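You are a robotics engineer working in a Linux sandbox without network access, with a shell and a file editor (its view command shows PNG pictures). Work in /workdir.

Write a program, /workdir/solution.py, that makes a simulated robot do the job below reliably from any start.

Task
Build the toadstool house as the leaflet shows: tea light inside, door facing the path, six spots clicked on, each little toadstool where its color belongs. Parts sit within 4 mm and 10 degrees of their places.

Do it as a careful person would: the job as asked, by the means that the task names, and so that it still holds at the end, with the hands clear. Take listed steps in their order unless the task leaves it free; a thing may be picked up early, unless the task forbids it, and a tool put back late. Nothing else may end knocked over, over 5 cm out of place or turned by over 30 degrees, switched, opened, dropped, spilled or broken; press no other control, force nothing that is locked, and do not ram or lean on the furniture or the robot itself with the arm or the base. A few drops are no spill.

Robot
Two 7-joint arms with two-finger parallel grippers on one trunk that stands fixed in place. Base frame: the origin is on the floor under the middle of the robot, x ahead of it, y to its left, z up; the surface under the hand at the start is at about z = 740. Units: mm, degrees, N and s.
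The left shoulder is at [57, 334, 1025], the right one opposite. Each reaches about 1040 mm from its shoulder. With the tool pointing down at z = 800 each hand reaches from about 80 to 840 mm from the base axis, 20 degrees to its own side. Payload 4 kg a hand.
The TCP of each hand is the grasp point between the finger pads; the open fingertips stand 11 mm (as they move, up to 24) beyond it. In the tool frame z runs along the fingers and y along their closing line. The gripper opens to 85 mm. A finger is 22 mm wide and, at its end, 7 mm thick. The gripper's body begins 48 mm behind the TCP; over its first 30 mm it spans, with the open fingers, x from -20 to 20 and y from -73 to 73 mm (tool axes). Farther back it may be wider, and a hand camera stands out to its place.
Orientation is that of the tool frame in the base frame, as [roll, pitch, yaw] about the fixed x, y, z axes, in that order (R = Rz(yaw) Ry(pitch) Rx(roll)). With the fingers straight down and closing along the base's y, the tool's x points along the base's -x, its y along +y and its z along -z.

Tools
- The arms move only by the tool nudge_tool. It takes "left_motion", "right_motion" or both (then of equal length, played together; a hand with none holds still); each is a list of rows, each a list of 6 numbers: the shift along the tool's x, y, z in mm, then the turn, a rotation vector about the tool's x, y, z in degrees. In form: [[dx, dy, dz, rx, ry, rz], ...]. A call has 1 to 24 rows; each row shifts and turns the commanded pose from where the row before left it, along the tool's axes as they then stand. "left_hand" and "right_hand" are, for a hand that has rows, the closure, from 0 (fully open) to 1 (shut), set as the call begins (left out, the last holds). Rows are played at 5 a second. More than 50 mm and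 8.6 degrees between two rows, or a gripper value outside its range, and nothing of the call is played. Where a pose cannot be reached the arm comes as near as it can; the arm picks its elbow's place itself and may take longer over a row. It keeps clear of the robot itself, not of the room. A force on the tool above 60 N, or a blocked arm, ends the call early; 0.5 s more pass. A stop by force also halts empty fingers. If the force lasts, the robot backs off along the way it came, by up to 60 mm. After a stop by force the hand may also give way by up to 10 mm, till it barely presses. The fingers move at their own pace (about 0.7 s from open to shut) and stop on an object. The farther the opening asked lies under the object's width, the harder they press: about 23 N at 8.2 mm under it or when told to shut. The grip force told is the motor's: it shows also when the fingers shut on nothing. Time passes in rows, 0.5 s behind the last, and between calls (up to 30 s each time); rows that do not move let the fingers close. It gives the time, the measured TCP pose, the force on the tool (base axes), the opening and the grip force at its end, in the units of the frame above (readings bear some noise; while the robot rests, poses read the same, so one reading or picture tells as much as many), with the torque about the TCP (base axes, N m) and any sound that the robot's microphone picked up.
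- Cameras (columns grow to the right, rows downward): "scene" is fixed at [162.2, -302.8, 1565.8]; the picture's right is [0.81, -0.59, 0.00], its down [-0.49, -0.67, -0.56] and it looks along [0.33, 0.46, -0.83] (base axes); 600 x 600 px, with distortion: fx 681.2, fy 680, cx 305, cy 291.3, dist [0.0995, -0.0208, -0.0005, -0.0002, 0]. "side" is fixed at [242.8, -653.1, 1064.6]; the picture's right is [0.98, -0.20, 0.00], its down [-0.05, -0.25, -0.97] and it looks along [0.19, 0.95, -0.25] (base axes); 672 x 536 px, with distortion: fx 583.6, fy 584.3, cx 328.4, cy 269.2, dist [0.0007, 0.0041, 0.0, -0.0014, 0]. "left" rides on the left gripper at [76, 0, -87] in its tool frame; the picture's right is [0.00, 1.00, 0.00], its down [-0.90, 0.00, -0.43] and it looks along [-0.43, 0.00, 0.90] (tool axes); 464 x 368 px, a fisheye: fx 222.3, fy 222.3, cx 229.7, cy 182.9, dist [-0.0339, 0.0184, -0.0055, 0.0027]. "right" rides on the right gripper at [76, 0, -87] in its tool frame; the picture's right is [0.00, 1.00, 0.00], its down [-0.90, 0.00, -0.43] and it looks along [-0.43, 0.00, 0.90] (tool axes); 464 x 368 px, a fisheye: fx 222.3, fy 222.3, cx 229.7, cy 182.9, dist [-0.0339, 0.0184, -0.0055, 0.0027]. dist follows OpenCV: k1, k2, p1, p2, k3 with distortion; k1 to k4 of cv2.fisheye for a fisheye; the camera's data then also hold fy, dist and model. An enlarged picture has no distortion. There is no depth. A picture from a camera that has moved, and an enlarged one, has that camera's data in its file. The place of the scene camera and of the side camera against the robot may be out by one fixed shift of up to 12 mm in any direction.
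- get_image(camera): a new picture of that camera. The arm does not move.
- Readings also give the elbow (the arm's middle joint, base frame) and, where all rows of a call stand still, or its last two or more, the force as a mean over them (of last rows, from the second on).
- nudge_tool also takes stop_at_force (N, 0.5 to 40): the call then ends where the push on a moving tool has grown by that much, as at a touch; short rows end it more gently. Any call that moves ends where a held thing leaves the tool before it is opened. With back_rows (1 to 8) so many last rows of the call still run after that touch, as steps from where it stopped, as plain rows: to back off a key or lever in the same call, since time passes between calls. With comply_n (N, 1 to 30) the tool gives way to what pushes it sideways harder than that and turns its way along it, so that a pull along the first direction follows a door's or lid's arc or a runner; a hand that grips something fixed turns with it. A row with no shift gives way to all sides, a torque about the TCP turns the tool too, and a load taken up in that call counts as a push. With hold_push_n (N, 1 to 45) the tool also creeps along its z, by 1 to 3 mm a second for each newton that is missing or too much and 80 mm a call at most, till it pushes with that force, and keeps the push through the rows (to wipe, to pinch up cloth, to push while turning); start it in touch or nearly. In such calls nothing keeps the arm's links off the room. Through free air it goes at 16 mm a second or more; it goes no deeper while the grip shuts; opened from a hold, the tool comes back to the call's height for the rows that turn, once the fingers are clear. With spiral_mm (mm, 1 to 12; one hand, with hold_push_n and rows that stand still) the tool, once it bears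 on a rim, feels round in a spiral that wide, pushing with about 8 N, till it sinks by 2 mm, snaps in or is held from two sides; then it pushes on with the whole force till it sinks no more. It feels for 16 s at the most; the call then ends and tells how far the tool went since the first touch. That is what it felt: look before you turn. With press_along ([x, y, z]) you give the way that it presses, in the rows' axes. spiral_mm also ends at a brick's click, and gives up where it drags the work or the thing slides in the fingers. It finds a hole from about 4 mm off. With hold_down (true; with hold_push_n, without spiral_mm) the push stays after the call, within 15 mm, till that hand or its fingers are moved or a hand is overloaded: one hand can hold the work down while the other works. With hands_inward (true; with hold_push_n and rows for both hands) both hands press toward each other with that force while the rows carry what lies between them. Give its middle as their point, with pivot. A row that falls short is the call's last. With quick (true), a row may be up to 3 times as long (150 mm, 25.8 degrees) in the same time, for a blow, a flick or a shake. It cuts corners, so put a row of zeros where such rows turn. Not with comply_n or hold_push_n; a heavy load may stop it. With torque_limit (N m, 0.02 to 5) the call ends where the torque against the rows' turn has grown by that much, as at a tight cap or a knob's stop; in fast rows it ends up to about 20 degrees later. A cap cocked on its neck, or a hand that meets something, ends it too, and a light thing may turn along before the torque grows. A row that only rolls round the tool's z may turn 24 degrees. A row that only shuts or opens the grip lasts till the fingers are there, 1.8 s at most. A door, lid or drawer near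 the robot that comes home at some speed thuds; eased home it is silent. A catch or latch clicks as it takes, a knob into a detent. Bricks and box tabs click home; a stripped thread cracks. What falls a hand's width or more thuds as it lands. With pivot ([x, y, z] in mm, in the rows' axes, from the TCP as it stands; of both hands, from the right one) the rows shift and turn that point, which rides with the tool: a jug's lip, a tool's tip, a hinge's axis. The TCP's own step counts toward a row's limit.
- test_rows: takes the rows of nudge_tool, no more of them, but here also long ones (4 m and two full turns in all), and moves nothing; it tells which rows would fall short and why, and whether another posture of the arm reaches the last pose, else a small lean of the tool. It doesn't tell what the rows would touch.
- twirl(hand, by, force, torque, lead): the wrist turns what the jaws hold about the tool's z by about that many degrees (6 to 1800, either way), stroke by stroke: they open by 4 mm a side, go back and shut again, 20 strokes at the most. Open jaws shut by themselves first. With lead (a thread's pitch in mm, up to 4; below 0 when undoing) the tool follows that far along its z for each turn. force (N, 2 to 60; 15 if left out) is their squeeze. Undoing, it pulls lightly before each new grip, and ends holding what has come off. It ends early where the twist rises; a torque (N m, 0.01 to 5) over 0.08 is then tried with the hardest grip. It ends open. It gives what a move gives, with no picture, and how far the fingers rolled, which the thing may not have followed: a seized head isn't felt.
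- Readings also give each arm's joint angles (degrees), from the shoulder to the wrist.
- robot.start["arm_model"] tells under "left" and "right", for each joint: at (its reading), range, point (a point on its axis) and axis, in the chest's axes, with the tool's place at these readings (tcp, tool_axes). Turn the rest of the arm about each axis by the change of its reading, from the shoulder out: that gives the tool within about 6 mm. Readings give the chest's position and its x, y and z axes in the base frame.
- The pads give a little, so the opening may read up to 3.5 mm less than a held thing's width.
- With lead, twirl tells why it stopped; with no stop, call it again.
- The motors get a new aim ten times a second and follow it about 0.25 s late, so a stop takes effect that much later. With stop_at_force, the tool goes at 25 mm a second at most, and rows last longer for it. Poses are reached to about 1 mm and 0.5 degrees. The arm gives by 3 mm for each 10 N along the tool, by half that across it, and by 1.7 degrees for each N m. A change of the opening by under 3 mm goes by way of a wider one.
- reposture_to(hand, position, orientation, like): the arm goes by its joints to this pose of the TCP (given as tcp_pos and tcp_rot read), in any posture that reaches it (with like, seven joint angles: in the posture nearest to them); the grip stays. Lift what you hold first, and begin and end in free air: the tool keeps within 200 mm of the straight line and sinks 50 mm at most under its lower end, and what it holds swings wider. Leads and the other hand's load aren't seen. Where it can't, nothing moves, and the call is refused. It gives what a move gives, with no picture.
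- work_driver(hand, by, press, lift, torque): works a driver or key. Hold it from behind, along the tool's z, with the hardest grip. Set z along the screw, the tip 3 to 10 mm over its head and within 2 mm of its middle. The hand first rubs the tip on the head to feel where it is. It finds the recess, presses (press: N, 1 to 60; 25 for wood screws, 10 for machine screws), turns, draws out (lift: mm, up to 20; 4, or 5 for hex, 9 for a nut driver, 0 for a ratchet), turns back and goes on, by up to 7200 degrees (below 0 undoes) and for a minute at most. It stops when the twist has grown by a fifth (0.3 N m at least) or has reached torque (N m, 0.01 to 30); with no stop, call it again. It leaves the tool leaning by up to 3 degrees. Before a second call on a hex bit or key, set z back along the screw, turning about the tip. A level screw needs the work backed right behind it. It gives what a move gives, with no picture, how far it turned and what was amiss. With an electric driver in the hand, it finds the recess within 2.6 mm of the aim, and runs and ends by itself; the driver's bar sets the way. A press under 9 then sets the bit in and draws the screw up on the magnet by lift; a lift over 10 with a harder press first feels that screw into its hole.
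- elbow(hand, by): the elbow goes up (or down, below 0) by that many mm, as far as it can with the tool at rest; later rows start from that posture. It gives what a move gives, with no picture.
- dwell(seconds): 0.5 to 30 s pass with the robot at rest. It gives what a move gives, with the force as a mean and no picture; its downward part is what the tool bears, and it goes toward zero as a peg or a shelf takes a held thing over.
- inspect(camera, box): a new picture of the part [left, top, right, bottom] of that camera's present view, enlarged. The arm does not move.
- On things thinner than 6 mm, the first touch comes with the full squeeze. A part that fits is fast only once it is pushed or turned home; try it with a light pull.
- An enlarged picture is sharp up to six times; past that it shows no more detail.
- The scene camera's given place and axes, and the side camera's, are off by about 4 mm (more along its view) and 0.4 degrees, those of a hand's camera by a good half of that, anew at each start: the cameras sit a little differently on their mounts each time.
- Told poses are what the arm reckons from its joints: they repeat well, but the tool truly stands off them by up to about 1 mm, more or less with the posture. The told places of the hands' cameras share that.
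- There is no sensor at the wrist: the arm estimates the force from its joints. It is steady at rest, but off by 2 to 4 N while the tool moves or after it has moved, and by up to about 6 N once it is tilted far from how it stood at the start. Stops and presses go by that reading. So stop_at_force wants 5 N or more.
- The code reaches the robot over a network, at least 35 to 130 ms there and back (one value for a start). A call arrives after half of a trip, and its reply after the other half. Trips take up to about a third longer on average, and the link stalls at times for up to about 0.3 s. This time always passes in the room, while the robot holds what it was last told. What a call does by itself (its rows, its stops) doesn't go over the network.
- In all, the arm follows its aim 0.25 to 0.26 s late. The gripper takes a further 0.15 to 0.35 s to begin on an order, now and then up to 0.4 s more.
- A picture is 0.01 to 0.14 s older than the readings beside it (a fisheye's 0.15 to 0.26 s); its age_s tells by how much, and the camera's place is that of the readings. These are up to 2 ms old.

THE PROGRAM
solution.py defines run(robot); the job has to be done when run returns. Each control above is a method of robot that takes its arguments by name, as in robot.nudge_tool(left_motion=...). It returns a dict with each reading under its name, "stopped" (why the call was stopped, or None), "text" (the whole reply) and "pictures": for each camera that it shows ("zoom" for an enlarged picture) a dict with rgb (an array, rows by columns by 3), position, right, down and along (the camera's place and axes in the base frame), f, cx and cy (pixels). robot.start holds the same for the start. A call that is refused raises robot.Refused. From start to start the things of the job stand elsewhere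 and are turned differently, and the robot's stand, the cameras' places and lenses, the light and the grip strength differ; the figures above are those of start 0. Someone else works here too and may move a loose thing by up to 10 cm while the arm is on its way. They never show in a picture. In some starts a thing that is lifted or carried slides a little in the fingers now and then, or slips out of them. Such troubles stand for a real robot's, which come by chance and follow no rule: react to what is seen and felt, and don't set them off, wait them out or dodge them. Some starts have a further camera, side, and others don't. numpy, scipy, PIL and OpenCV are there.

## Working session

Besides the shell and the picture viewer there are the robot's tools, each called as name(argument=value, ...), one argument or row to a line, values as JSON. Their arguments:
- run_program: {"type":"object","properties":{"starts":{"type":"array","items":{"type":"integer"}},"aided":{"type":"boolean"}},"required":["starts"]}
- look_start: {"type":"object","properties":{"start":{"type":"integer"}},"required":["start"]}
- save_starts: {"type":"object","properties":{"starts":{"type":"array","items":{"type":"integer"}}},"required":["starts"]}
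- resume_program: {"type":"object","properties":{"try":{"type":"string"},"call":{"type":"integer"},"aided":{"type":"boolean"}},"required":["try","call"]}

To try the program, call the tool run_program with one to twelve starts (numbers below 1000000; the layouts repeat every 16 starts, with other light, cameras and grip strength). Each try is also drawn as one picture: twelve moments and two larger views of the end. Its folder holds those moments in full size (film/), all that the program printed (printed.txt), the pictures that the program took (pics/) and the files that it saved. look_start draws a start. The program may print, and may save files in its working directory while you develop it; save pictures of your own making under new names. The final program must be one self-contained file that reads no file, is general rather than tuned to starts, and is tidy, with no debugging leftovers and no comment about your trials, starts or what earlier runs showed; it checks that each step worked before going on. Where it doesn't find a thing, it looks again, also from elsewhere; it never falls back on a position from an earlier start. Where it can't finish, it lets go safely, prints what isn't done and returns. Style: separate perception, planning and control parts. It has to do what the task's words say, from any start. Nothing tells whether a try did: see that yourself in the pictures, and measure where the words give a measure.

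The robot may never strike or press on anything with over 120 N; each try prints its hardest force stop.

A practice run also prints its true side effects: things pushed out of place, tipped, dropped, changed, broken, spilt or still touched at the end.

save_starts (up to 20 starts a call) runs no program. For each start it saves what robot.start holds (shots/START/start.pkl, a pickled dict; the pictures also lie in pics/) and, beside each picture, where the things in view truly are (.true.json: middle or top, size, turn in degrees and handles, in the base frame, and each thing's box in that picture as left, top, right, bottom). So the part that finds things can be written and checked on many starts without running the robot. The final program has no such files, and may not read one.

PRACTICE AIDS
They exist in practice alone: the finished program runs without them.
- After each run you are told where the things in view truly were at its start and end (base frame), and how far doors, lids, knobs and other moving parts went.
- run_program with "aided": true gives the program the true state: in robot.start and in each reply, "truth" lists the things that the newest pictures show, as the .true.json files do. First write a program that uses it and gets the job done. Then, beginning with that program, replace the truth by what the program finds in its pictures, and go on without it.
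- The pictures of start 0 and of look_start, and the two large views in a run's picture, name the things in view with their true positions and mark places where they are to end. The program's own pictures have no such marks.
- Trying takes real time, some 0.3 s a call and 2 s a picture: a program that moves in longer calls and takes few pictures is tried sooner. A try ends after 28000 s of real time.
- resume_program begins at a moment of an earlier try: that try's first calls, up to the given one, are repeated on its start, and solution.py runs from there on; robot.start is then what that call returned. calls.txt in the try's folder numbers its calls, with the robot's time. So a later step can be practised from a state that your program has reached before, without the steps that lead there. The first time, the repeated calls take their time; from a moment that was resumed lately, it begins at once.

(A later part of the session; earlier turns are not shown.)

```bash
cd /workdir && wc -l src/*.py
```

```text
   197 src/a_geometry.py
   230 src/b_kit.py
   259 src/c_edges.py
   376 src/d_search.py
   344 src/e_plan.py
   175 src/f_control.py
   183 src/g_scout.py
   243 src/h_job.py
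   124 src/z_dev.py
  2131 total
```

```bash
cd /workdir && cat src/a_geometry.py src/b_kit.py
```

```text
"""Builds the toadstool house of the leaflet with a two-armed robot.

The file is laid out in parts: geometry, the kit and the hand as solid models,
perception (pictures -> poses), planning (poses -> grasps), control (grasps ->
motions) and the job itself.  Units are mm, degrees and N.
"""
import functools
import itertools
from dataclasses import dataclass

import cv2
import numpy as np
from scipy import ndimage, optimize
from scipy.spatial.transform import Rotation, Slerp

# =============================================================================
# Geometry
# =============================================================================

X, Y, Z = np.eye(3)


def unit(v):
    v = np.asarray(v, float)
    return v / np.maximum(np.linalg.norm(v, axis=-1, keepdims=True), 1e-12)


def wrap(degrees, period=360.0):
    return (degrees + period / 2) % period - period / 2


def angle_between(a, b):
    return np.degrees(np.arccos(np.clip(np.sum(unit(a) * unit(b), axis=-1), -1, 1)))


def turn(vector):
    """Rotation matrix of a rotation vector given in degrees."""
    return cv2.Rodrigues(np.radians(np.asarray(vector, float)))[0]


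def turn_vector(matrix):
    return Rotation.from_matrix(matrix[:3, :3]).as_rotvec(degrees=True)


def turn_onto(a, b):
    """The least rotation that takes direction a onto direction b."""
    axis = np.cross(a, b)
    if np.linalg.norm(axis) < 1e-9:
        axis = np.cross(a, X if abs(unit(a)[0]) < 0.9 else Y)
    return turn(unit(axis) * angle_between(a, b))


def pose(rotation=None, at=(0, 0, 0)):
    result = np.eye(4)
    if rotation is not None:
        result[:3, :3] = rotation
    result[:3, 3] = at
    return result


def flat_pose(x, y, z=0.0, yaw=0.0):
    return pose(turn(Z * yaw), (x, y, z))


def small_motion(by):
    """The pose of three shifts and three turns."""
    return pose(turn(by[3:]), by[:3])


def inverse(frame):
    return np.linalg.inv(frame)


def apply(frame, points):
    return np.asarray(points, float) @ frame[:3, :3].T + frame[:3, 3]


def shifted(frame, shift):
    return pose(frame[:3, :3], frame[:3, 3] + shift)


def turned_about(frame, vector, point):
    rotation = turn(vector)
    return pose(rotation, point - rotation @ point) @ frame


def yaw_of(frame):
    return np.degrees(np.arctan2(frame[1, 0], frame[0, 0]))


def gap_between(a, b):
    """How far two poses are apart: mm and degrees."""
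    return np.linalg.norm(a[:3, 3] - b[:3, 3]), np.linalg.norm(turn_vector(inverse(a) @ b))


def lean_of(frame):
    return angle_between(frame[:3, 2], Z)


def directions(count):
    """Unit vectors spread evenly over the sphere."""
    z = np.linspace(1, -1, count)
    around = np.arange(count) * np.pi * (3 - np.sqrt(5))
    return np.c_[np.sqrt(1 - z ** 2) * np.cos(around), np.sqrt(1 - z ** 2) * np.sin(around), z]


@dataclass
class Solid:
    """A body of one colour, given by a stack of rings (ring, corner, xyz)."""
    colour: str
    rings: np.ndarray
    smooth: bool = False        # rounded: only its outline shows, no creases

    def moved(self, frame):
        return Solid(self.colour, apply(frame, self.rings), self.smooth)


def lathe(colour, profile, at=(0, 0), sides=28, smooth=False):
    """A turned body; the profile (radius, height) runs outward, up and inward."""
    angles = np.arange(sides) * 2 * np.pi / sides
    return Solid(colour, np.array([np.c_[at[0] + r * np.cos(angles), at[1] + r * np.sin(angles),
                                         np.full(sides, z)] for r, z in profile]), smooth)


def prism(colour, outline, low, high, bevel=0.0):
    """An upright body over a convex, anticlockwise outline, its top edge bevelled."""
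    outline = np.asarray(outline, float)
    inward = unit(np.roll(outline, -1, 0) - outline) @ np.array([[0, 1], [-1, 0]])
    before = np.roll(inward, 1, 0)
    inset = outline + bevel * (inward + before) / (1 + np.sum(inward * before, 1, keepdims=True))
    middle = np.tile(outline.mean(0), (len(outline), 1))
    levels = [(middle, low), (outline, low), (outline, high - bevel)]
    levels += [(inset, high), (middle, high)] if bevel else [(middle, high)]
    return Solid(colour, np.array([np.c_[ring, np.full(len(ring), z)] for ring, z in levels]))


def block(colour, xs, ys, zs, bevel=0.0):
    corners = [(xs[0], ys[0]), (xs[1], ys[0]), (xs[1], ys[1]), (xs[0], ys[1])]
    return prism(colour, corners, zs[0], zs[1], bevel)


class Shape:
    """Solids joined into a mesh, with its edges and the faces on either side of them."""

    def __init__(self, solids):
        self.solids = list(solids)
        triangles, colours, ends, normals, smooth = [], [], [], [], []
        for solid in self.solids:
            a, b = solid.rings[:-1], np.roll(solid.rings[:-1], -1, 1)
            d, c = solid.rings[1:], np.roll(solid.rings[1:], -1, 1)
            normal = unit(np.cross(c - a, d - b))
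            triangles += [np.stack(t, 2).reshape(-1, 3, 3) for t in ((a, b, c), (a, c, d))]
            colours += [solid.colour] * (2 * a.size // 3)
            padded = np.concatenate([-normal[:1], normal, -normal[-1:]])
            ends += [np.stack([solid.rings, np.roll(solid.rings, -1, 1)], 2), np.stack([a, d], 2)]
            normals += [np.stack([padded[:-1], padded[1:]], 2),
                        np.stack([np.roll(normal, 1, 1), normal], 2)]
            smooth += [solid.smooth] * ((solid.rings.size + a.size) // 3)
        triangles = np.concatenate(triangles)
        areas = np.cross(triangles[:, 1] - triangles[:, 0], triangles[:, 2] - triangles[:, 0])
        real = np.linalg.norm(areas, axis=1) > 1e-6
        self.triangles, self.area_vectors = triangles[real], areas[real] / 2
        self.colours = np.array(colours)[real]
        ends = np.concatenate([e.reshape(-1, 2, 3) for e in ends])
        normals = np.concatenate([n.reshape(-1, 2, 3) for n in normals])
        real = np.linalg.norm(ends[:, 0] - ends[:, 1], axis=1) > 1e-6
        self.edges, self.edge_normals = ends[real], normals[real]
        bend = angle_between(self.edge_normals[:, 0], self.edge_normals[:, 1])
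        self.sharp = (bend > 37) & ~np.array(smooth)[real]
        self.corners = np.concatenate([s.rings.reshape(-1, 3) for s in self.solids])
        self.middle = (self.corners.min(0) + self.corners.max(0)) / 2
        self.radius = np.linalg.norm(self.corners - self.middle, axis=1).max()

    def skin(self):
        """Points that cover the surface, about 1.2 mm apart."""
        points = [self.corners]
        for a, b, c in self.triangles:
            steps = int(max(np.linalg.norm(b - a), np.linalg.norm(c - a), np.linalg.norm(c - b)) / 1.2) + 1
            u, v = np.triu_indices(steps + 1)
            points.append(a + np.outer(u, b - a) / steps + np.outer(steps - v, c - a) / steps)
        points = np.vstack(points)
        cells = np.round(points / [0.9, 0.9, 0.6]).astype(np.int64) @ [1, 10 ** 4, 10 ** 8]
        return points[np.unique(cells, return_index=True)[1]]

    def patches(self):
        """Equal shares of the surface: their middles, area vectors and colours."""
        count = 360
        run = np.cumsum(np.linalg.norm(self.area_vectors, axis=1))
        face = np.searchsorted(run, (np.arange(count) + 0.5) * run[-1] / count)
        weights = np.random.default_rng(0).dirichlet((1, 1, 1), count)
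        return (np.einsum("nk,nkj->nj", weights, self.triangles[face]),
                unit(self.area_vectors[face]) * run[-1] / count, self.colours[face])

    def lowest(self, frame):
        return apply(frame, self.corners)[:, 2].min()


# =============================================================================
# The kit and the hand as solid models
# =============================================================================
# A part's frame has its origin under its middle and z up, as it stands in the house.
# Fronts (the path, the door, the window panes) face -y.

LAWN = 12.5                     # height of the base's top
RACK_TOP = 10.0
HOUSE_AT = (0.0, 30.0)
TOADSTOOL_AT = {"orange": (-92.0, 30.0), "yellow": (92.0, 42.0), "purple": (88.0, -14.0)}
FENCE_AT = [(-50.0, -70.0), (50.0, -70.0)]
STUD_AT = [(37 * np.cos(a), 37 * np.sin(a)) for a in np.radians(np.arange(6) * 60)]
HEX = 1 / np.cos(np.pi / 6)     # corner radius of a hexagon per distance of its sides


def socket(colour, at, outer, inner, low, high):
    return lathe(colour, [(outer, low), (outer, high - 0.8), (outer - 0.8, high), (inner + 1.4, high),
                          (inner, high - 1.4), (inner, low), (0, low)], at, 24)


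def base_solids():
    def outline(inset):
        corner = np.array([(120 - inset, 60 - 0.2 * inset), (114.3 - 0.85 * inset, 73.9 - 0.55 * inset),
                           (93.9 - 0.55 * inset, 94.3 - 0.85 * inset), (80 - 0.2 * inset, 100 - inset)])
        half = np.vstack([corner, corner[::-1] * [-1, 1]])
        return np.vstack([half, -half])

    kerb = [(26.8, LAWN), (26.8, 18), (25.3, 19.5), (21.2, 19.5), (19.7, 18), (19.7, LAWN)]
    solids = [prism("brown", outline(0), 0, 10), prism("grass", outline(2), 10, LAWN),
              lathe("stone", [(r * HEX, z) for r, z in kerb], HOUSE_AT, 6)]
    solids += [lathe("stone", [(9.3, LAWN + 0.8), (0, LAWN + 0.8)], at, 12)
               for at in ((0.5, -18), (-3, -40), (3, -63), (-1, -85))]
    solids += [socket("grass", at, 10.6, 6.0, LAWN, 22.5) for at in TOADSTOOL_AT.values()]
    solids += [socket("grass", (x + dx, y), 9.2, 4.5, LAWN, 22.5) for x, y in FENCE_AT for dx in (-22, 22)]
    return solids


def rack_solids():
    solids = [block("wood", (-84.4, 84.4), (-99.4, 99.4), (0, RACK_TOP))]
    solids += [socket("wood", (x, 9.7), 9.5, 4.8, RACK_TOP, 20.2) for x in (-66, -22, 22, 66)]
    solids += [socket("wood", (x, 72.4), 10.8, 6, RACK_TOP, 20.2) for x in (-60, 0, 60)]
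    solids += [socket("wood", (62.6, -70), 11.7, 6.8, RACK_TOP, 20.2)]
    return solids + [block("wood", (-82.6, 43.4), (y - 2.1, y + 2.1), (RACK_TOP, 16)) for y in (-70.3, -51.2)]


def tea_light_solids():
    return [lathe("white", [(0, 0), (19, 0), (19, 14.5), (17.5, 16), (0, 16)]),
            lathe("beige", [(3, 16), (4.3, 22), (0, 36)], sides=16, smooth=True)]


def wall_solids():
    outer, inner, slot = 32.5, 27.5, 9.0
    far, near = outer * HEX / 2, inner * HEX / 2
    solids = []
    for side, sill in ((0, 8.8), (60, 27.8), (-60, 27.8), (120, None), (180, None), (-120, None)):
        if sill is None:
            pieces = [prism("beige", [(-far, -outer), (far, -outer), (near, -inner), (-near, -inner)], 0, 62, 1)]
        else:
            pieces = [prism("beige", [(-far, -outer), (-slot, -outer), (-slot, -inner), (-near, -inner)], 0, 62, 1),
                      prism("beige", [(slot, -outer), (far, -outer), (near, -inner), (slot, -inner)], 0, 62, 1),
                      block("beige", (-slot, slot), (-outer, -inner), (0, sill))]
        solids += [piece.moved(flat_pose(0, 0, 0, side)) for piece in pieces]
    return solids


def panel_solids(colour, height):
    solids = [block(colour, (-12.4, 12.4), (-6, -2.6), (0, height - 9.2)),
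              block("beige", (-8.45, 8.45), (-2.6, 3.5), (0.4, height)),
              block("beige", (-11.4, 11.4), (3.5, 6), (0, height - 9.2))]
    if colour == "blue":
        solids += [block("pane", (x, x + 7.7), (-6.15, -6), (z, z + 7.7)) for x in (-8.7, 1) for z in (2.9, 12.6)]
    return solids


def roof_solids():
    dome = [(0, 6), (57, 6), (61, 10), (55.8, 20.6), (31.8, 34.5), (13, 38), (0, 38)]
    solids = [lathe("beige", [(0, 0), (26.7 * HEX, 0), (26.7 * HEX, 6)], sides=6),
              lathe("red", dome, sides=40, smooth=True),
              lathe("red", [(13, 38), (13, 56), (7.8, 56), (6.6, 54.8), (6.6, 41), (0, 41)])]
    for at in STUD_AT:
        solids += [lathe("red", [(8.8, 25), (8.8, 36.6), (0, 36.6)], at, 20),
                   lathe("red", [(2.9, 36.6), (2.9, 42), (1.9, 43), (0, 43)], at, 12)]
    return solids


def spot_solids():
    return [lathe("white", [(0, 6), (3.2, 6), (3.2, 1.2), (4.4, 0), (9.62, 0), (9.62, 7.4), (6.2, 10.7), (0, 12)])]


def chimney_solids():
    return [lathe("slate", [(0, 0), (5.95, 0), (5.95, 15)]),
            lathe("slate", [(0, 15), (9.5, 15), (9.5, 36)]),
            lathe("slate", [(0, 36), (12, 36), (12, 40.5), (10.5, 42), (0, 42)])]


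def toadstool_solids(colour, radius, height):
    cap = [(0, height - 13.4), (0.8 * radius, height - 13.4), (radius, height - 9.8),
           (0.69 * radius, height - 2.8), (0, height)]
    return [lathe("beige", [(0, 0), (5.5, 0), (5.5, height - 13.4)], sides=20), lathe(colour, cap, smooth=True)]


def fence_solids():
    solids = [lathe("beige", [(0, 0), (4, 0), (4, 42.5), (2.5, 44), (0, 44)], (x, 0), 16) for x in (-22, 22)]
    solids += [block("beige", (x - 2.6, x + 2.6), (-3.1, 3.1), (13.5, 40.4)) for x in (-10.4, 0, 10.4)]
    return solids + [block("beige", (-19, 19), (-2, 2), (z - 2, z + 2)) for z in (19.6, 31.6)]


@dataclass
class Grip:
    """Where the pads take a part, in the part's frame."""
    centre: tuple
    across: np.ndarray          # the closing line
    width: float
    depth: float                # how far the fingertips best reach past the centre
    tilts: tuple = (-180, 180)  # turn of the hand about the closing line, 0 from above
    cost: float = 0.0


@dataclass(eq=False)
class Kind:
    name: str
    shape: Shape
    marks: tuple = ()           # colours that give it away
    symmetry: int = 1           # how often it repeats about z; ROUND for a turned part
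    rests: tuple = ((0, 0, 0),)  # turns in which it lies still, from upright to upside down
    grips: tuple = ()
    entry: float = 0.0          # how far it slides into its place
    count: int = 1


ROUND = 24
FLAT_RESTS = ((0, 0, 0), (90, 0, 0), (-90, 0, 0), (0, 90, 0), (0, -90, 0))


def lying(*leans):
    return tuple((lean, 0, 0) for lean in (0, *leans))


def end_to_end(height):
    """A last resort for a round part that lies where the fingers cannot get at its sides."""
    return Grip((0, 0, height / 2), Z, height, 6, (0, 0), 40)


def panel_kind(name, colour, height, entry, count):
    top = height - 9.2
    grips = (Grip((0, 0, top - 6), Y, 12, 14),
             Grip((0, -4.3, top - 6), X, 24.8, 5, (-10, 100), 8),
             Grip((0, 4.7, top - 6), X, 22.8, 3.5, (-100, -25), 8))
    return Kind(name, Shape(panel_solids(colour, height)), (colour, "beige"), 1, FLAT_RESTS, grips, entry,
                count=count)


def toadstool_kind(colour, radius, height):
    return Kind(colour + " toadstool", Shape(toadstool_solids(colour, radius, height)), (colour,), ROUND,
                lying(74, 122, 165), (Grip((0, 0, height - 9.8), X, 2 * radius, 20), end_to_end(height),
                                      Grip((0, 0, 6), X, 11, 5, cost=40)), 10)


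BASE = Kind("garden base", Shape(base_solids()), ("grass",))
STONEWORK = Shape(solid for solid in BASE.shape.solids if solid.colour == "stone")
RACK = Kind("rack", Shape(rack_solids()), ("wood",))
TEA_LIGHT = Kind("tea light", Shape(tea_light_solids()), ("white",), ROUND, lying(90, 134),
                 (Grip((0, 0, 12), X, 38, 3.2),), 7)
WALL = Kind("wall", Shape(wall_solids()), ("beige",), 1, ((0, 0, 0),),
            tuple(Grip(tuple(turn(Z * a) @ [0, 30, 54]), turn(Z * a) @ Y, 5, 20, (-20, 20)) for a in (0, 60, -60)), 7)
DOOR = panel_kind("door", "brown", 52, 52.6, 1)
WINDOW = panel_kind("window", "blue", 33, 33.4, 2)
ROOF = Kind("roof", Shape(roof_solids()), ("red",), 6, ((0, 0, 0),), (Grip((0, 0, 50), Y, 26, 10, (-20, 20)),), 6)
SPOT = Kind("spot", Shape(spot_solids()), ("white",), ROUND, lying(90, 168),
            (Grip((0, 0, 4.5), X, 19, 3), end_to_end(12)), 6.4, 6)
CHIMNEY = Kind("chimney", Shape(chimney_solids()), ("slate",), ROUND, lying(83, 180),
               (Grip((0, 0, 38.3), X, 24, 18), end_to_end(42)), 15)
TOADSTOOLS = {colour: toadstool_kind(colour, radius, height)
              for colour, radius, height in (("purple", 12.7, 36), ("yellow", 13.7, 40), ("orange", 15.6, 46))}
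FENCE = Kind("fence", Shape(fence_solids()), ("beige",), 2, ((0, 0, 0), (90, 0, 0)),
             (Grip((0, 0, 33), Y, 6.3, 16, (-20, 20)), Grip((0, 0, 34), X, 52, 14, cost=15)), 10, count=2)
PARTS = (ROOF, WALL, TEA_LIGHT, FENCE, DOOR, *TOADSTOOLS.values(), WINDOW, CHIMNEY, SPOT)


@dataclass(eq=False)
class Step:
    """One part of the leaflet: its kind, what it goes onto and its pose on that."""
    kind: Kind
    onto: Kind
    seat: np.ndarray
    clicks: bool = False


def leaflet_steps():
    def slot(side, sill):
        return flat_pose(0, 0, 0, side) @ flat_pose(0, -30.45, sill)

    return [Step(TEA_LIGHT, BASE, flat_pose(*HOUSE_AT, LAWN)),
            Step(WALL, BASE, flat_pose(*HOUSE_AT, LAWN)),
            Step(WINDOW, WALL, slot(60, 28.6)), Step(WINDOW, WALL, slot(-60, 28.6)), Step(DOOR, WALL, slot(0, 9.4)),
            Step(ROOF, WALL, flat_pose(0, 0, 56)),
            *[Step(SPOT, ROOF, flat_pose(*at, 36.6), clicks=True) for at in STUD_AT],
            Step(CHIMNEY, ROOF, flat_pose(0, 0, 41)),
            *[Step(kind, BASE, flat_pose(*TOADSTOOL_AT[colour], LAWN)) for colour, kind in TOADSTOOLS.items()],
            *[Step(FENCE, BASE, flat_pose(*at, LAWN)) for at in FENCE_AT]]


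FULL_OPENING = 85.0
CAMERA_AT = (76.0, 0.0, -87.0)


def fingertip(opening):
    """How far the fingertips stand beyond the TCP; they swing on an arc."""
    return np.sqrt(57.5 ** 2 - (opening / 2 - 5.7) ** 2) - 33


def hand_boxes(opening, widest):
    """The hand as boxes (x, y and z ranges) while the fingers move between two openings."""
    tip, near, far = fingertip(opening), opening / 2, widest / 2
    finger = [((-11, 11), (near, far + 7), (tip - 37.5, tip)),
              ((-8.5, 8.5), (near + 7, far + 14), (tip - 37.5, tip - 6)),
              ((-15, 15), (near + 1, far + 33), (tip - 55, tip - 37.5))]
    span = min(75, far + 49)
    return (finger + [(x, (-y[1], -y[0]), z) for x, y, z in finger]
            + [((-21, 21), (-span, span), (tip - 70, tip - 55)), ((-22, 22), (-75, 75), (-100, tip - 70)),
               ((-40, 40), (-42, 42), (-140, -76)), ((-48, 48), (-48, 48), (-340, -140)),
               ((62, 104), (-18, 18), (-125, -84)), ((-60, -36), (-18, 18), (-130, -86)),
               ((38, 88), (-48, 48), (-178, -148))])


@functools.lru_cache(64)
def hand_shape(opening):
    return Shape(block("black", *box) for box in hand_boxes(opening, opening)[:8])
```

```bash
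cd /workdir && cat src/c_edges.py
```

```text
# =============================================================================
# Perception: pictures, and fitting a model to their edges
# =============================================================================

# Colours against the table's: mean and spread of log(red/green), log(blue/green), log(brightness).
TINTS = {"table": ((0, -0.01, -0.15), (0.028, 0.04, 0.4)),
         "wood": ((0.37, -0.36, -0.15), (0.06, 0.085, 0.4)),
         "grass": ((-0.24, -0.57, -0.55), (0.06, 0.11, 0.4)),
         "white": ((0.13, 0.05, 0.25), (0.04, 0.06, 0.35)),
         "stone": ((0.13, 0.04, 0.0), (0.04, 0.06, 0.3)),
         "slate": ((0.14, 0.03, -0.55), (0.035, 0.05, 0.27)),
         "beige": ((0.17, -0.11, -0.2), (0.05, 0.09, 0.5)),
         "brown": ((0.6, -0.4, -1.2), (0.13, 0.15, 0.45)),
         "blue": ((-0.3, 0.55, -0.85), (0.2, 0.22, 0.4)),
         "pane": ((0.17, -0.55, -0.2), (0.07, 0.25, 0.4)),
         "red": ((1.1, 0, -0.55), (0.3, 0.11, 0.35)),
         "orange": ((0.66, -0.9, -0.35), (0.09, 0.3, 0.3)),
         "yellow": ((0.29, -1.3, -0.25), (0.08, 0.4, 0.3)),
         "purple": ((0.5, 0.78, -0.3), (0.12, 0.17, 0.3))}
COLOURS = sorted(TINTS)
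GROUNDS = ("table", "wood", "grass")


def tints_of(rgb):
    red, green, blue = cv2.split(np.log(cv2.GaussianBlur(rgb.astype(np.float32), (0, 0), 1.0) + 4))
    return np.dstack([red - green, blue - green, (red + green + blue) / 3])


def table_tint(tints, guess, widths):
    """The commonest bright tint near a guess, and its brightness."""
    tints = tints.reshape(-1, 3)[::7]
    tints = tints[tints[:, 2] > 4.3] if np.any(tints[:, 2] > 4.3) else tints
    for width in widths:
        weights = np.exp(-0.5 * np.sum((tints[:, :2] - guess[:2]) ** 2, 1) / width ** 2)
        guess = (weights @ tints + 100 * np.asarray(guess)) / (weights.sum() + 100)
    return guess


@dataclass
class Lens:
    """What is known of a hand's camera: its pose on the hand and how it renders the table."""
    mount: np.ndarray
    table: tuple = (-0.07, -0.19, 5.0)

    def learn_table(self, views):
        tints = np.array([tints_of(view.rgb)[::3, ::3] for view in views])
        self.table = table_tint(tints, self.table, [0.06] * 4 + [0.03] * 6)


class View:
    """One undistorted picture, the pose of the hand that took it and what is in its way."""

    def __init__(self, picture, lens, hand, screens=()):
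        self.rgb, self.lens, self.hand, self.screens = picture["rgb"], lens, hand, list(screens)
        self.f, self.centre = picture["f"], np.array([picture["cx"], picture["cy"]])
        self.size = np.array(self.rgb.shape[1::-1])

    @property
    def camera(self):
        return self.hand @ self.lens.mount

    @property
    def eye(self):
        return self.camera[:3, 3]

    def tone(self):
        return cv2.GaussianBlur(np.log(self.rgb.astype(np.float32) + 25), (0, 0), 0.8)

    def evidence(self):
        """For each colour and pixel: from -1 (it is not that colour) to 1 (it is)."""
        tints = tints_of(self.rgb)
        tints -= table_tint(tints, self.lens.table, [0.025] * 4)
        likelihood = {}
        for colour, (mean, spread) in TINTS.items():
            distance = np.sum(((tints - np.float32(mean)) / np.float32(spread)) ** 2, 2)
            likelihood[colour] = -0.5 * distance - np.float32(np.log(np.prod(spread)))
        odds = [likelihood[colour] - np.max([likelihood[g] for g in GROUNDS if g != colour], 0).clip(1)
                for colour in COLOURS]
        return np.tanh(np.array(odds) / 2).astype(np.float16)

    def shows(self, colours):
        return np.max([self.evidence[COLOURS.index(colour)] for colour in colours], 0) > 0

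    def project(self, points):
        camera = self.camera
        local = (points - camera[:3, 3]) @ camera[:3, :3]
        return self.centre + self.f * local[..., :2] / np.maximum(local[..., 2:], 1.0)

    def inside(self, pixels, margin=0):
        return np.all((pixels >= margin) & (pixels <= self.size - 1 - margin), axis=-1)

    def scale(self, point):
        """Pixels per mm at that point."""
        return self.f / max((point - self.eye) @ self.camera[:3, 2], 1.0)

    def outline_mask(self, bodies, grow=0.0):
        """The pixels that these bodies (shape, frame) cover, grown by some mm."""
        mask = np.zeros(self.rgb.shape[:2], np.uint8)
        for shape, frame in bodies:
            for solid in shape.solids:
                corners = apply(frame, solid.rings.reshape(-1, 3))
                hull = cv2.convexHull(np.round(self.project(corners)).astype(np.int32))
                cv2.fillConvexPoly(mask, hull, 1)
                if grow:
                    cv2.polylines(mask, [hull], True, 1, int(np.clip(2 * grow * self.scale(corners[0]), 1, 40)))
        return mask > 0


def hidden(eye, points, bodies, slack=0.6):
    """Which points are screened from the eye by one of the bodies (shape, frame)."""
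    rays = points - eye
    lengths = np.linalg.norm(rays, axis=1)
    result = np.zeros(len(points), bool)
    for shape, frame in bodies:
        to_middle = apply(frame, shape.middle) - eye
        near = np.flatnonzero(~result & (np.linalg.norm(np.cross(rays, to_middle), axis=1) < shape.radius * lengths))
        if not len(near):
            continue
        corners = shape.triangles - apply(inverse(frame), eye)
        facing = np.sum(shape.area_vectors * corners[:, 0], 1) < 0
        corners, normals = corners[facing], shape.area_vectors[facing]
        direction = (rays[near] @ frame[:3, :3]).astype(np.float32)
        sides = np.cross(corners, np.roll(corners, -1, 1)).astype(np.float32)
        ray, face = np.nonzero((direction @ sides[:, 0].T < 0) & (direction @ sides[:, 1].T < 0)
                               & (direction @ sides[:, 2].T < 0))
        share = np.sum(normals[face] * corners[face, 0], 1) / np.sum(normals[face] * direction[ray], 1)
        result[near[ray[(1 - share) * lengths[near[ray]] > slack]]] = True
    return result


def edge_samples(view, shape, frame, others=(), most=350):
    """Points on the model's visible edges (model frame) and their normals in the picture."""
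    eye = apply(inverse(frame), view.eye)
    facing = np.einsum("nkj,nj->nk", shape.edge_normals, eye - shape.edges[:, 0]) > 0
    edges = shape.edges[(facing[:, 0] != facing[:, 1]) | (shape.sharp & facing[:, 0])]
    ends = view.project(apply(frame, edges))
    lengths = np.linalg.norm(ends[:, 1] - ends[:, 0], axis=1).clip(1e-6, 3000)
    run = np.cumsum(lengths)
    marks = np.arange(1.0, run[-1], 3.0)
    which = np.searchsorted(run, marks)
    share = 1 - (run[which] - marks) / lengths[which]
    points = edges[which, 0] + share[:, None] * (edges[which, 1] - edges[which, 0])
    kept = np.flatnonzero(view.inside(view.project(apply(frame, points)), 4))
    kept = kept[::len(kept) // (2 * most) + 1]
    kept = kept[~hidden(view.eye, apply(frame, points[kept]), [*view.screens, (shape, frame), *others])]
    along = unit(ends[which[kept], 1] - ends[which[kept], 0])
    return points[kept], np.c_[-along[:, 1], along[:, 0]]


def edge_profiles(view, pixels, normals, reach):
    """The picture's contrast along each normal, from -reach to reach pixels."""
    if not len(pixels):
        return np.zeros((0, 2 * reach + 1))
    steps = np.arange(-reach - 1, reach + 2)
    grid = (pixels[:, None] + steps[None, :, None] * normals[:, None]).astype(np.float32)
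    along = np.c_[-normals[:, 1], normals[:, 0]].astype(np.float32)[:, None]
    tone = sum(cv2.remap(view.tone, grid + k * along, None, cv2.INTER_LINEAR, borderMode=cv2.BORDER_REPLICATE)
               for k in (-1.5, 0, 1.5)) / 3
    return np.linalg.norm(tone[:, 2:] - tone[:, :-2], axis=2)


def nearest_peaks(profiles, width):
    """For each profile the offset and the strength (0 to 1) of the likeliest edge."""
    reach = profiles.shape[1] // 2
    a, b, c = profiles[:, :-2], profiles[:, 1:-1], profiles[:, 2:]
    offsets = np.arange(1 - reach, reach) + np.clip(0.5 * (a - c) / np.minimum(a - 2 * b + c, -1e-6), -1, 1)
    strength = np.where((b >= a) & (b > c) & (b > 0.035), b / (b + 0.1), 0)
    best = np.arange(len(b)), (strength * np.exp(-0.5 * (offsets / width) ** 2)).argmax(1)
    return offsets[best], strength[best]


@dataclass
class Fit:
    frame: np.ndarray
    support: float              # share of the model's edges that the pictures bear out
    samples: int


GUESSES = np.vstack([np.zeros(6), np.random.default_rng(0).normal(size=(2500, 6))])


def fit_edges(views, shape, frame, spread, axes=None, others=()):
    """Moves a model till its edges lie on those of the pictures.

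    spread holds the doubt (mm, degrees) along and about the axes, by default the room's
    axes through the model's origin.
    """
    axes = pose(at=frame[:3, 3]) if axes is None else axes
    spread, motion = np.array(spread, float), np.zeros(6)

    def moved(by):
        return axes @ small_motion(by) @ inverse(axes) @ frame

    def measure(samples, reach):
        profiles, slopes = [], []
        nudged = [moved(motion + 0.01 * step) for step in np.eye(6)]
        for view, (points, normals) in zip(views, samples):
            pixels = view.project(apply(moved(motion), points))
            profiles.append(edge_profiles(view, pixels, normals, reach))
            slopes.append(np.stack([np.sum((view.project(apply(f, points)) - pixels) * normals, 1) / 0.01
                                    for f in nudged], 1))
        return np.vstack(profiles), np.vstack(slopes)

    def sample():
        return [edge_samples(view, shape, moved(motion), others) for view in views]

    samples = sample()
    if sum(len(points) for points, _ in samples) < 12:
        return Fit(frame, 0.0, 0)
    profiles, slopes = measure(samples, 45)
    thinned = slice(None, None, len(profiles) // 400 + 1)
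    strength = ndimage.gaussian_filter1d(profiles[thinned] / (profiles[thinned] + 0.15), 1.2, axis=1)
    for narrowing in (1.0, 0.3):
        guesses = motion + GUESSES * spread * narrowing
        columns = np.clip(np.round(guesses @ slopes[thinned].T).astype(int) + 45, 0, 90)
        merit = strength[np.arange(len(strength)), columns].mean(1) - 0.003 * np.sum((guesses / spread) ** 2, 1)
        motion = guesses[merit.argmax()]
    for widths in ((3.0, 2.0), (1.6, 1.3, 1.1, 1.1)):
        samples = sample()
        for width in widths:
            profiles, slopes = measure(samples, 9)
            offsets, strength = nearest_peaks(profiles, width)
            weights = strength / (1 + (offsets / width) ** 2) ** 2 / 6
            motion = motion + np.linalg.solve(slopes.T @ (slopes * weights[:, None]) + np.diag(spread ** -2.0),
                                              slopes.T @ (weights * offsets) - motion / spread ** 2)
    borne = np.minimum(strength / 0.5, 1) * (np.abs(offsets) < 1.6)
    return Fit(moved(motion), borne.sum() / max(len(borne), 1), len(borne))


def calibrate(lens, views, shape, frame):
    """Corrects the camera's pose on the hand so that views of one thing from all sides agree.

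    Returns the thing's pose and by how many mm the views still disagree.
    """
    told, first = lens.mount, frame
    marks = np.array([(x, y, shape.middle[2]) for x in (-80, 0, 80) for y in (-80, 0, 80)])
    prior = np.array([2, 2, 4, 0.2, 0.2, 0.2, 9, 9, 1.5, 0.03, 0.03, 5])

    def poses(by):
        return told @ small_motion(by[:6]), first @ small_motion(by[6:])

    def errors(by):
        mount, place = poses(by)
        misses = [apply(inverse(view.hand @ mount) @ place, marks) - seen for view, seen in zip(views, sightings)]
        return np.r_[np.ravel(misses) / 0.7, by / prior]

    def fitted(view, along):
        axes = pose(view.camera[:3, :3], frame[:3, 3])
        return fit_edges([view], shape, shifted(frame, along * axes[:3, 2]), (doubt, doubt, doubt, 0.25, 0.25, 0.7), axes)

    solution = np.zeros(12)
    for doubt, depths in ((2.5, (-8, -4, 0, 4, 8)), (1.5, (-3, 0, 3)), (0.8, (0,))):
        fits = [max((fitted(view, depth) for depth in depths), key=lambda fit: fit.support) for view in views]
        sightings = [apply(inverse(view.camera) @ fit.frame, marks) for view, fit in zip(views, fits)]
        solution = optimize.least_squares(errors, solution, loss="soft_l1").x
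        lens.mount, frame = poses(solution)
    return frame, 0.7 * np.sqrt(np.mean(errors(solution)[:-12] ** 2))
```

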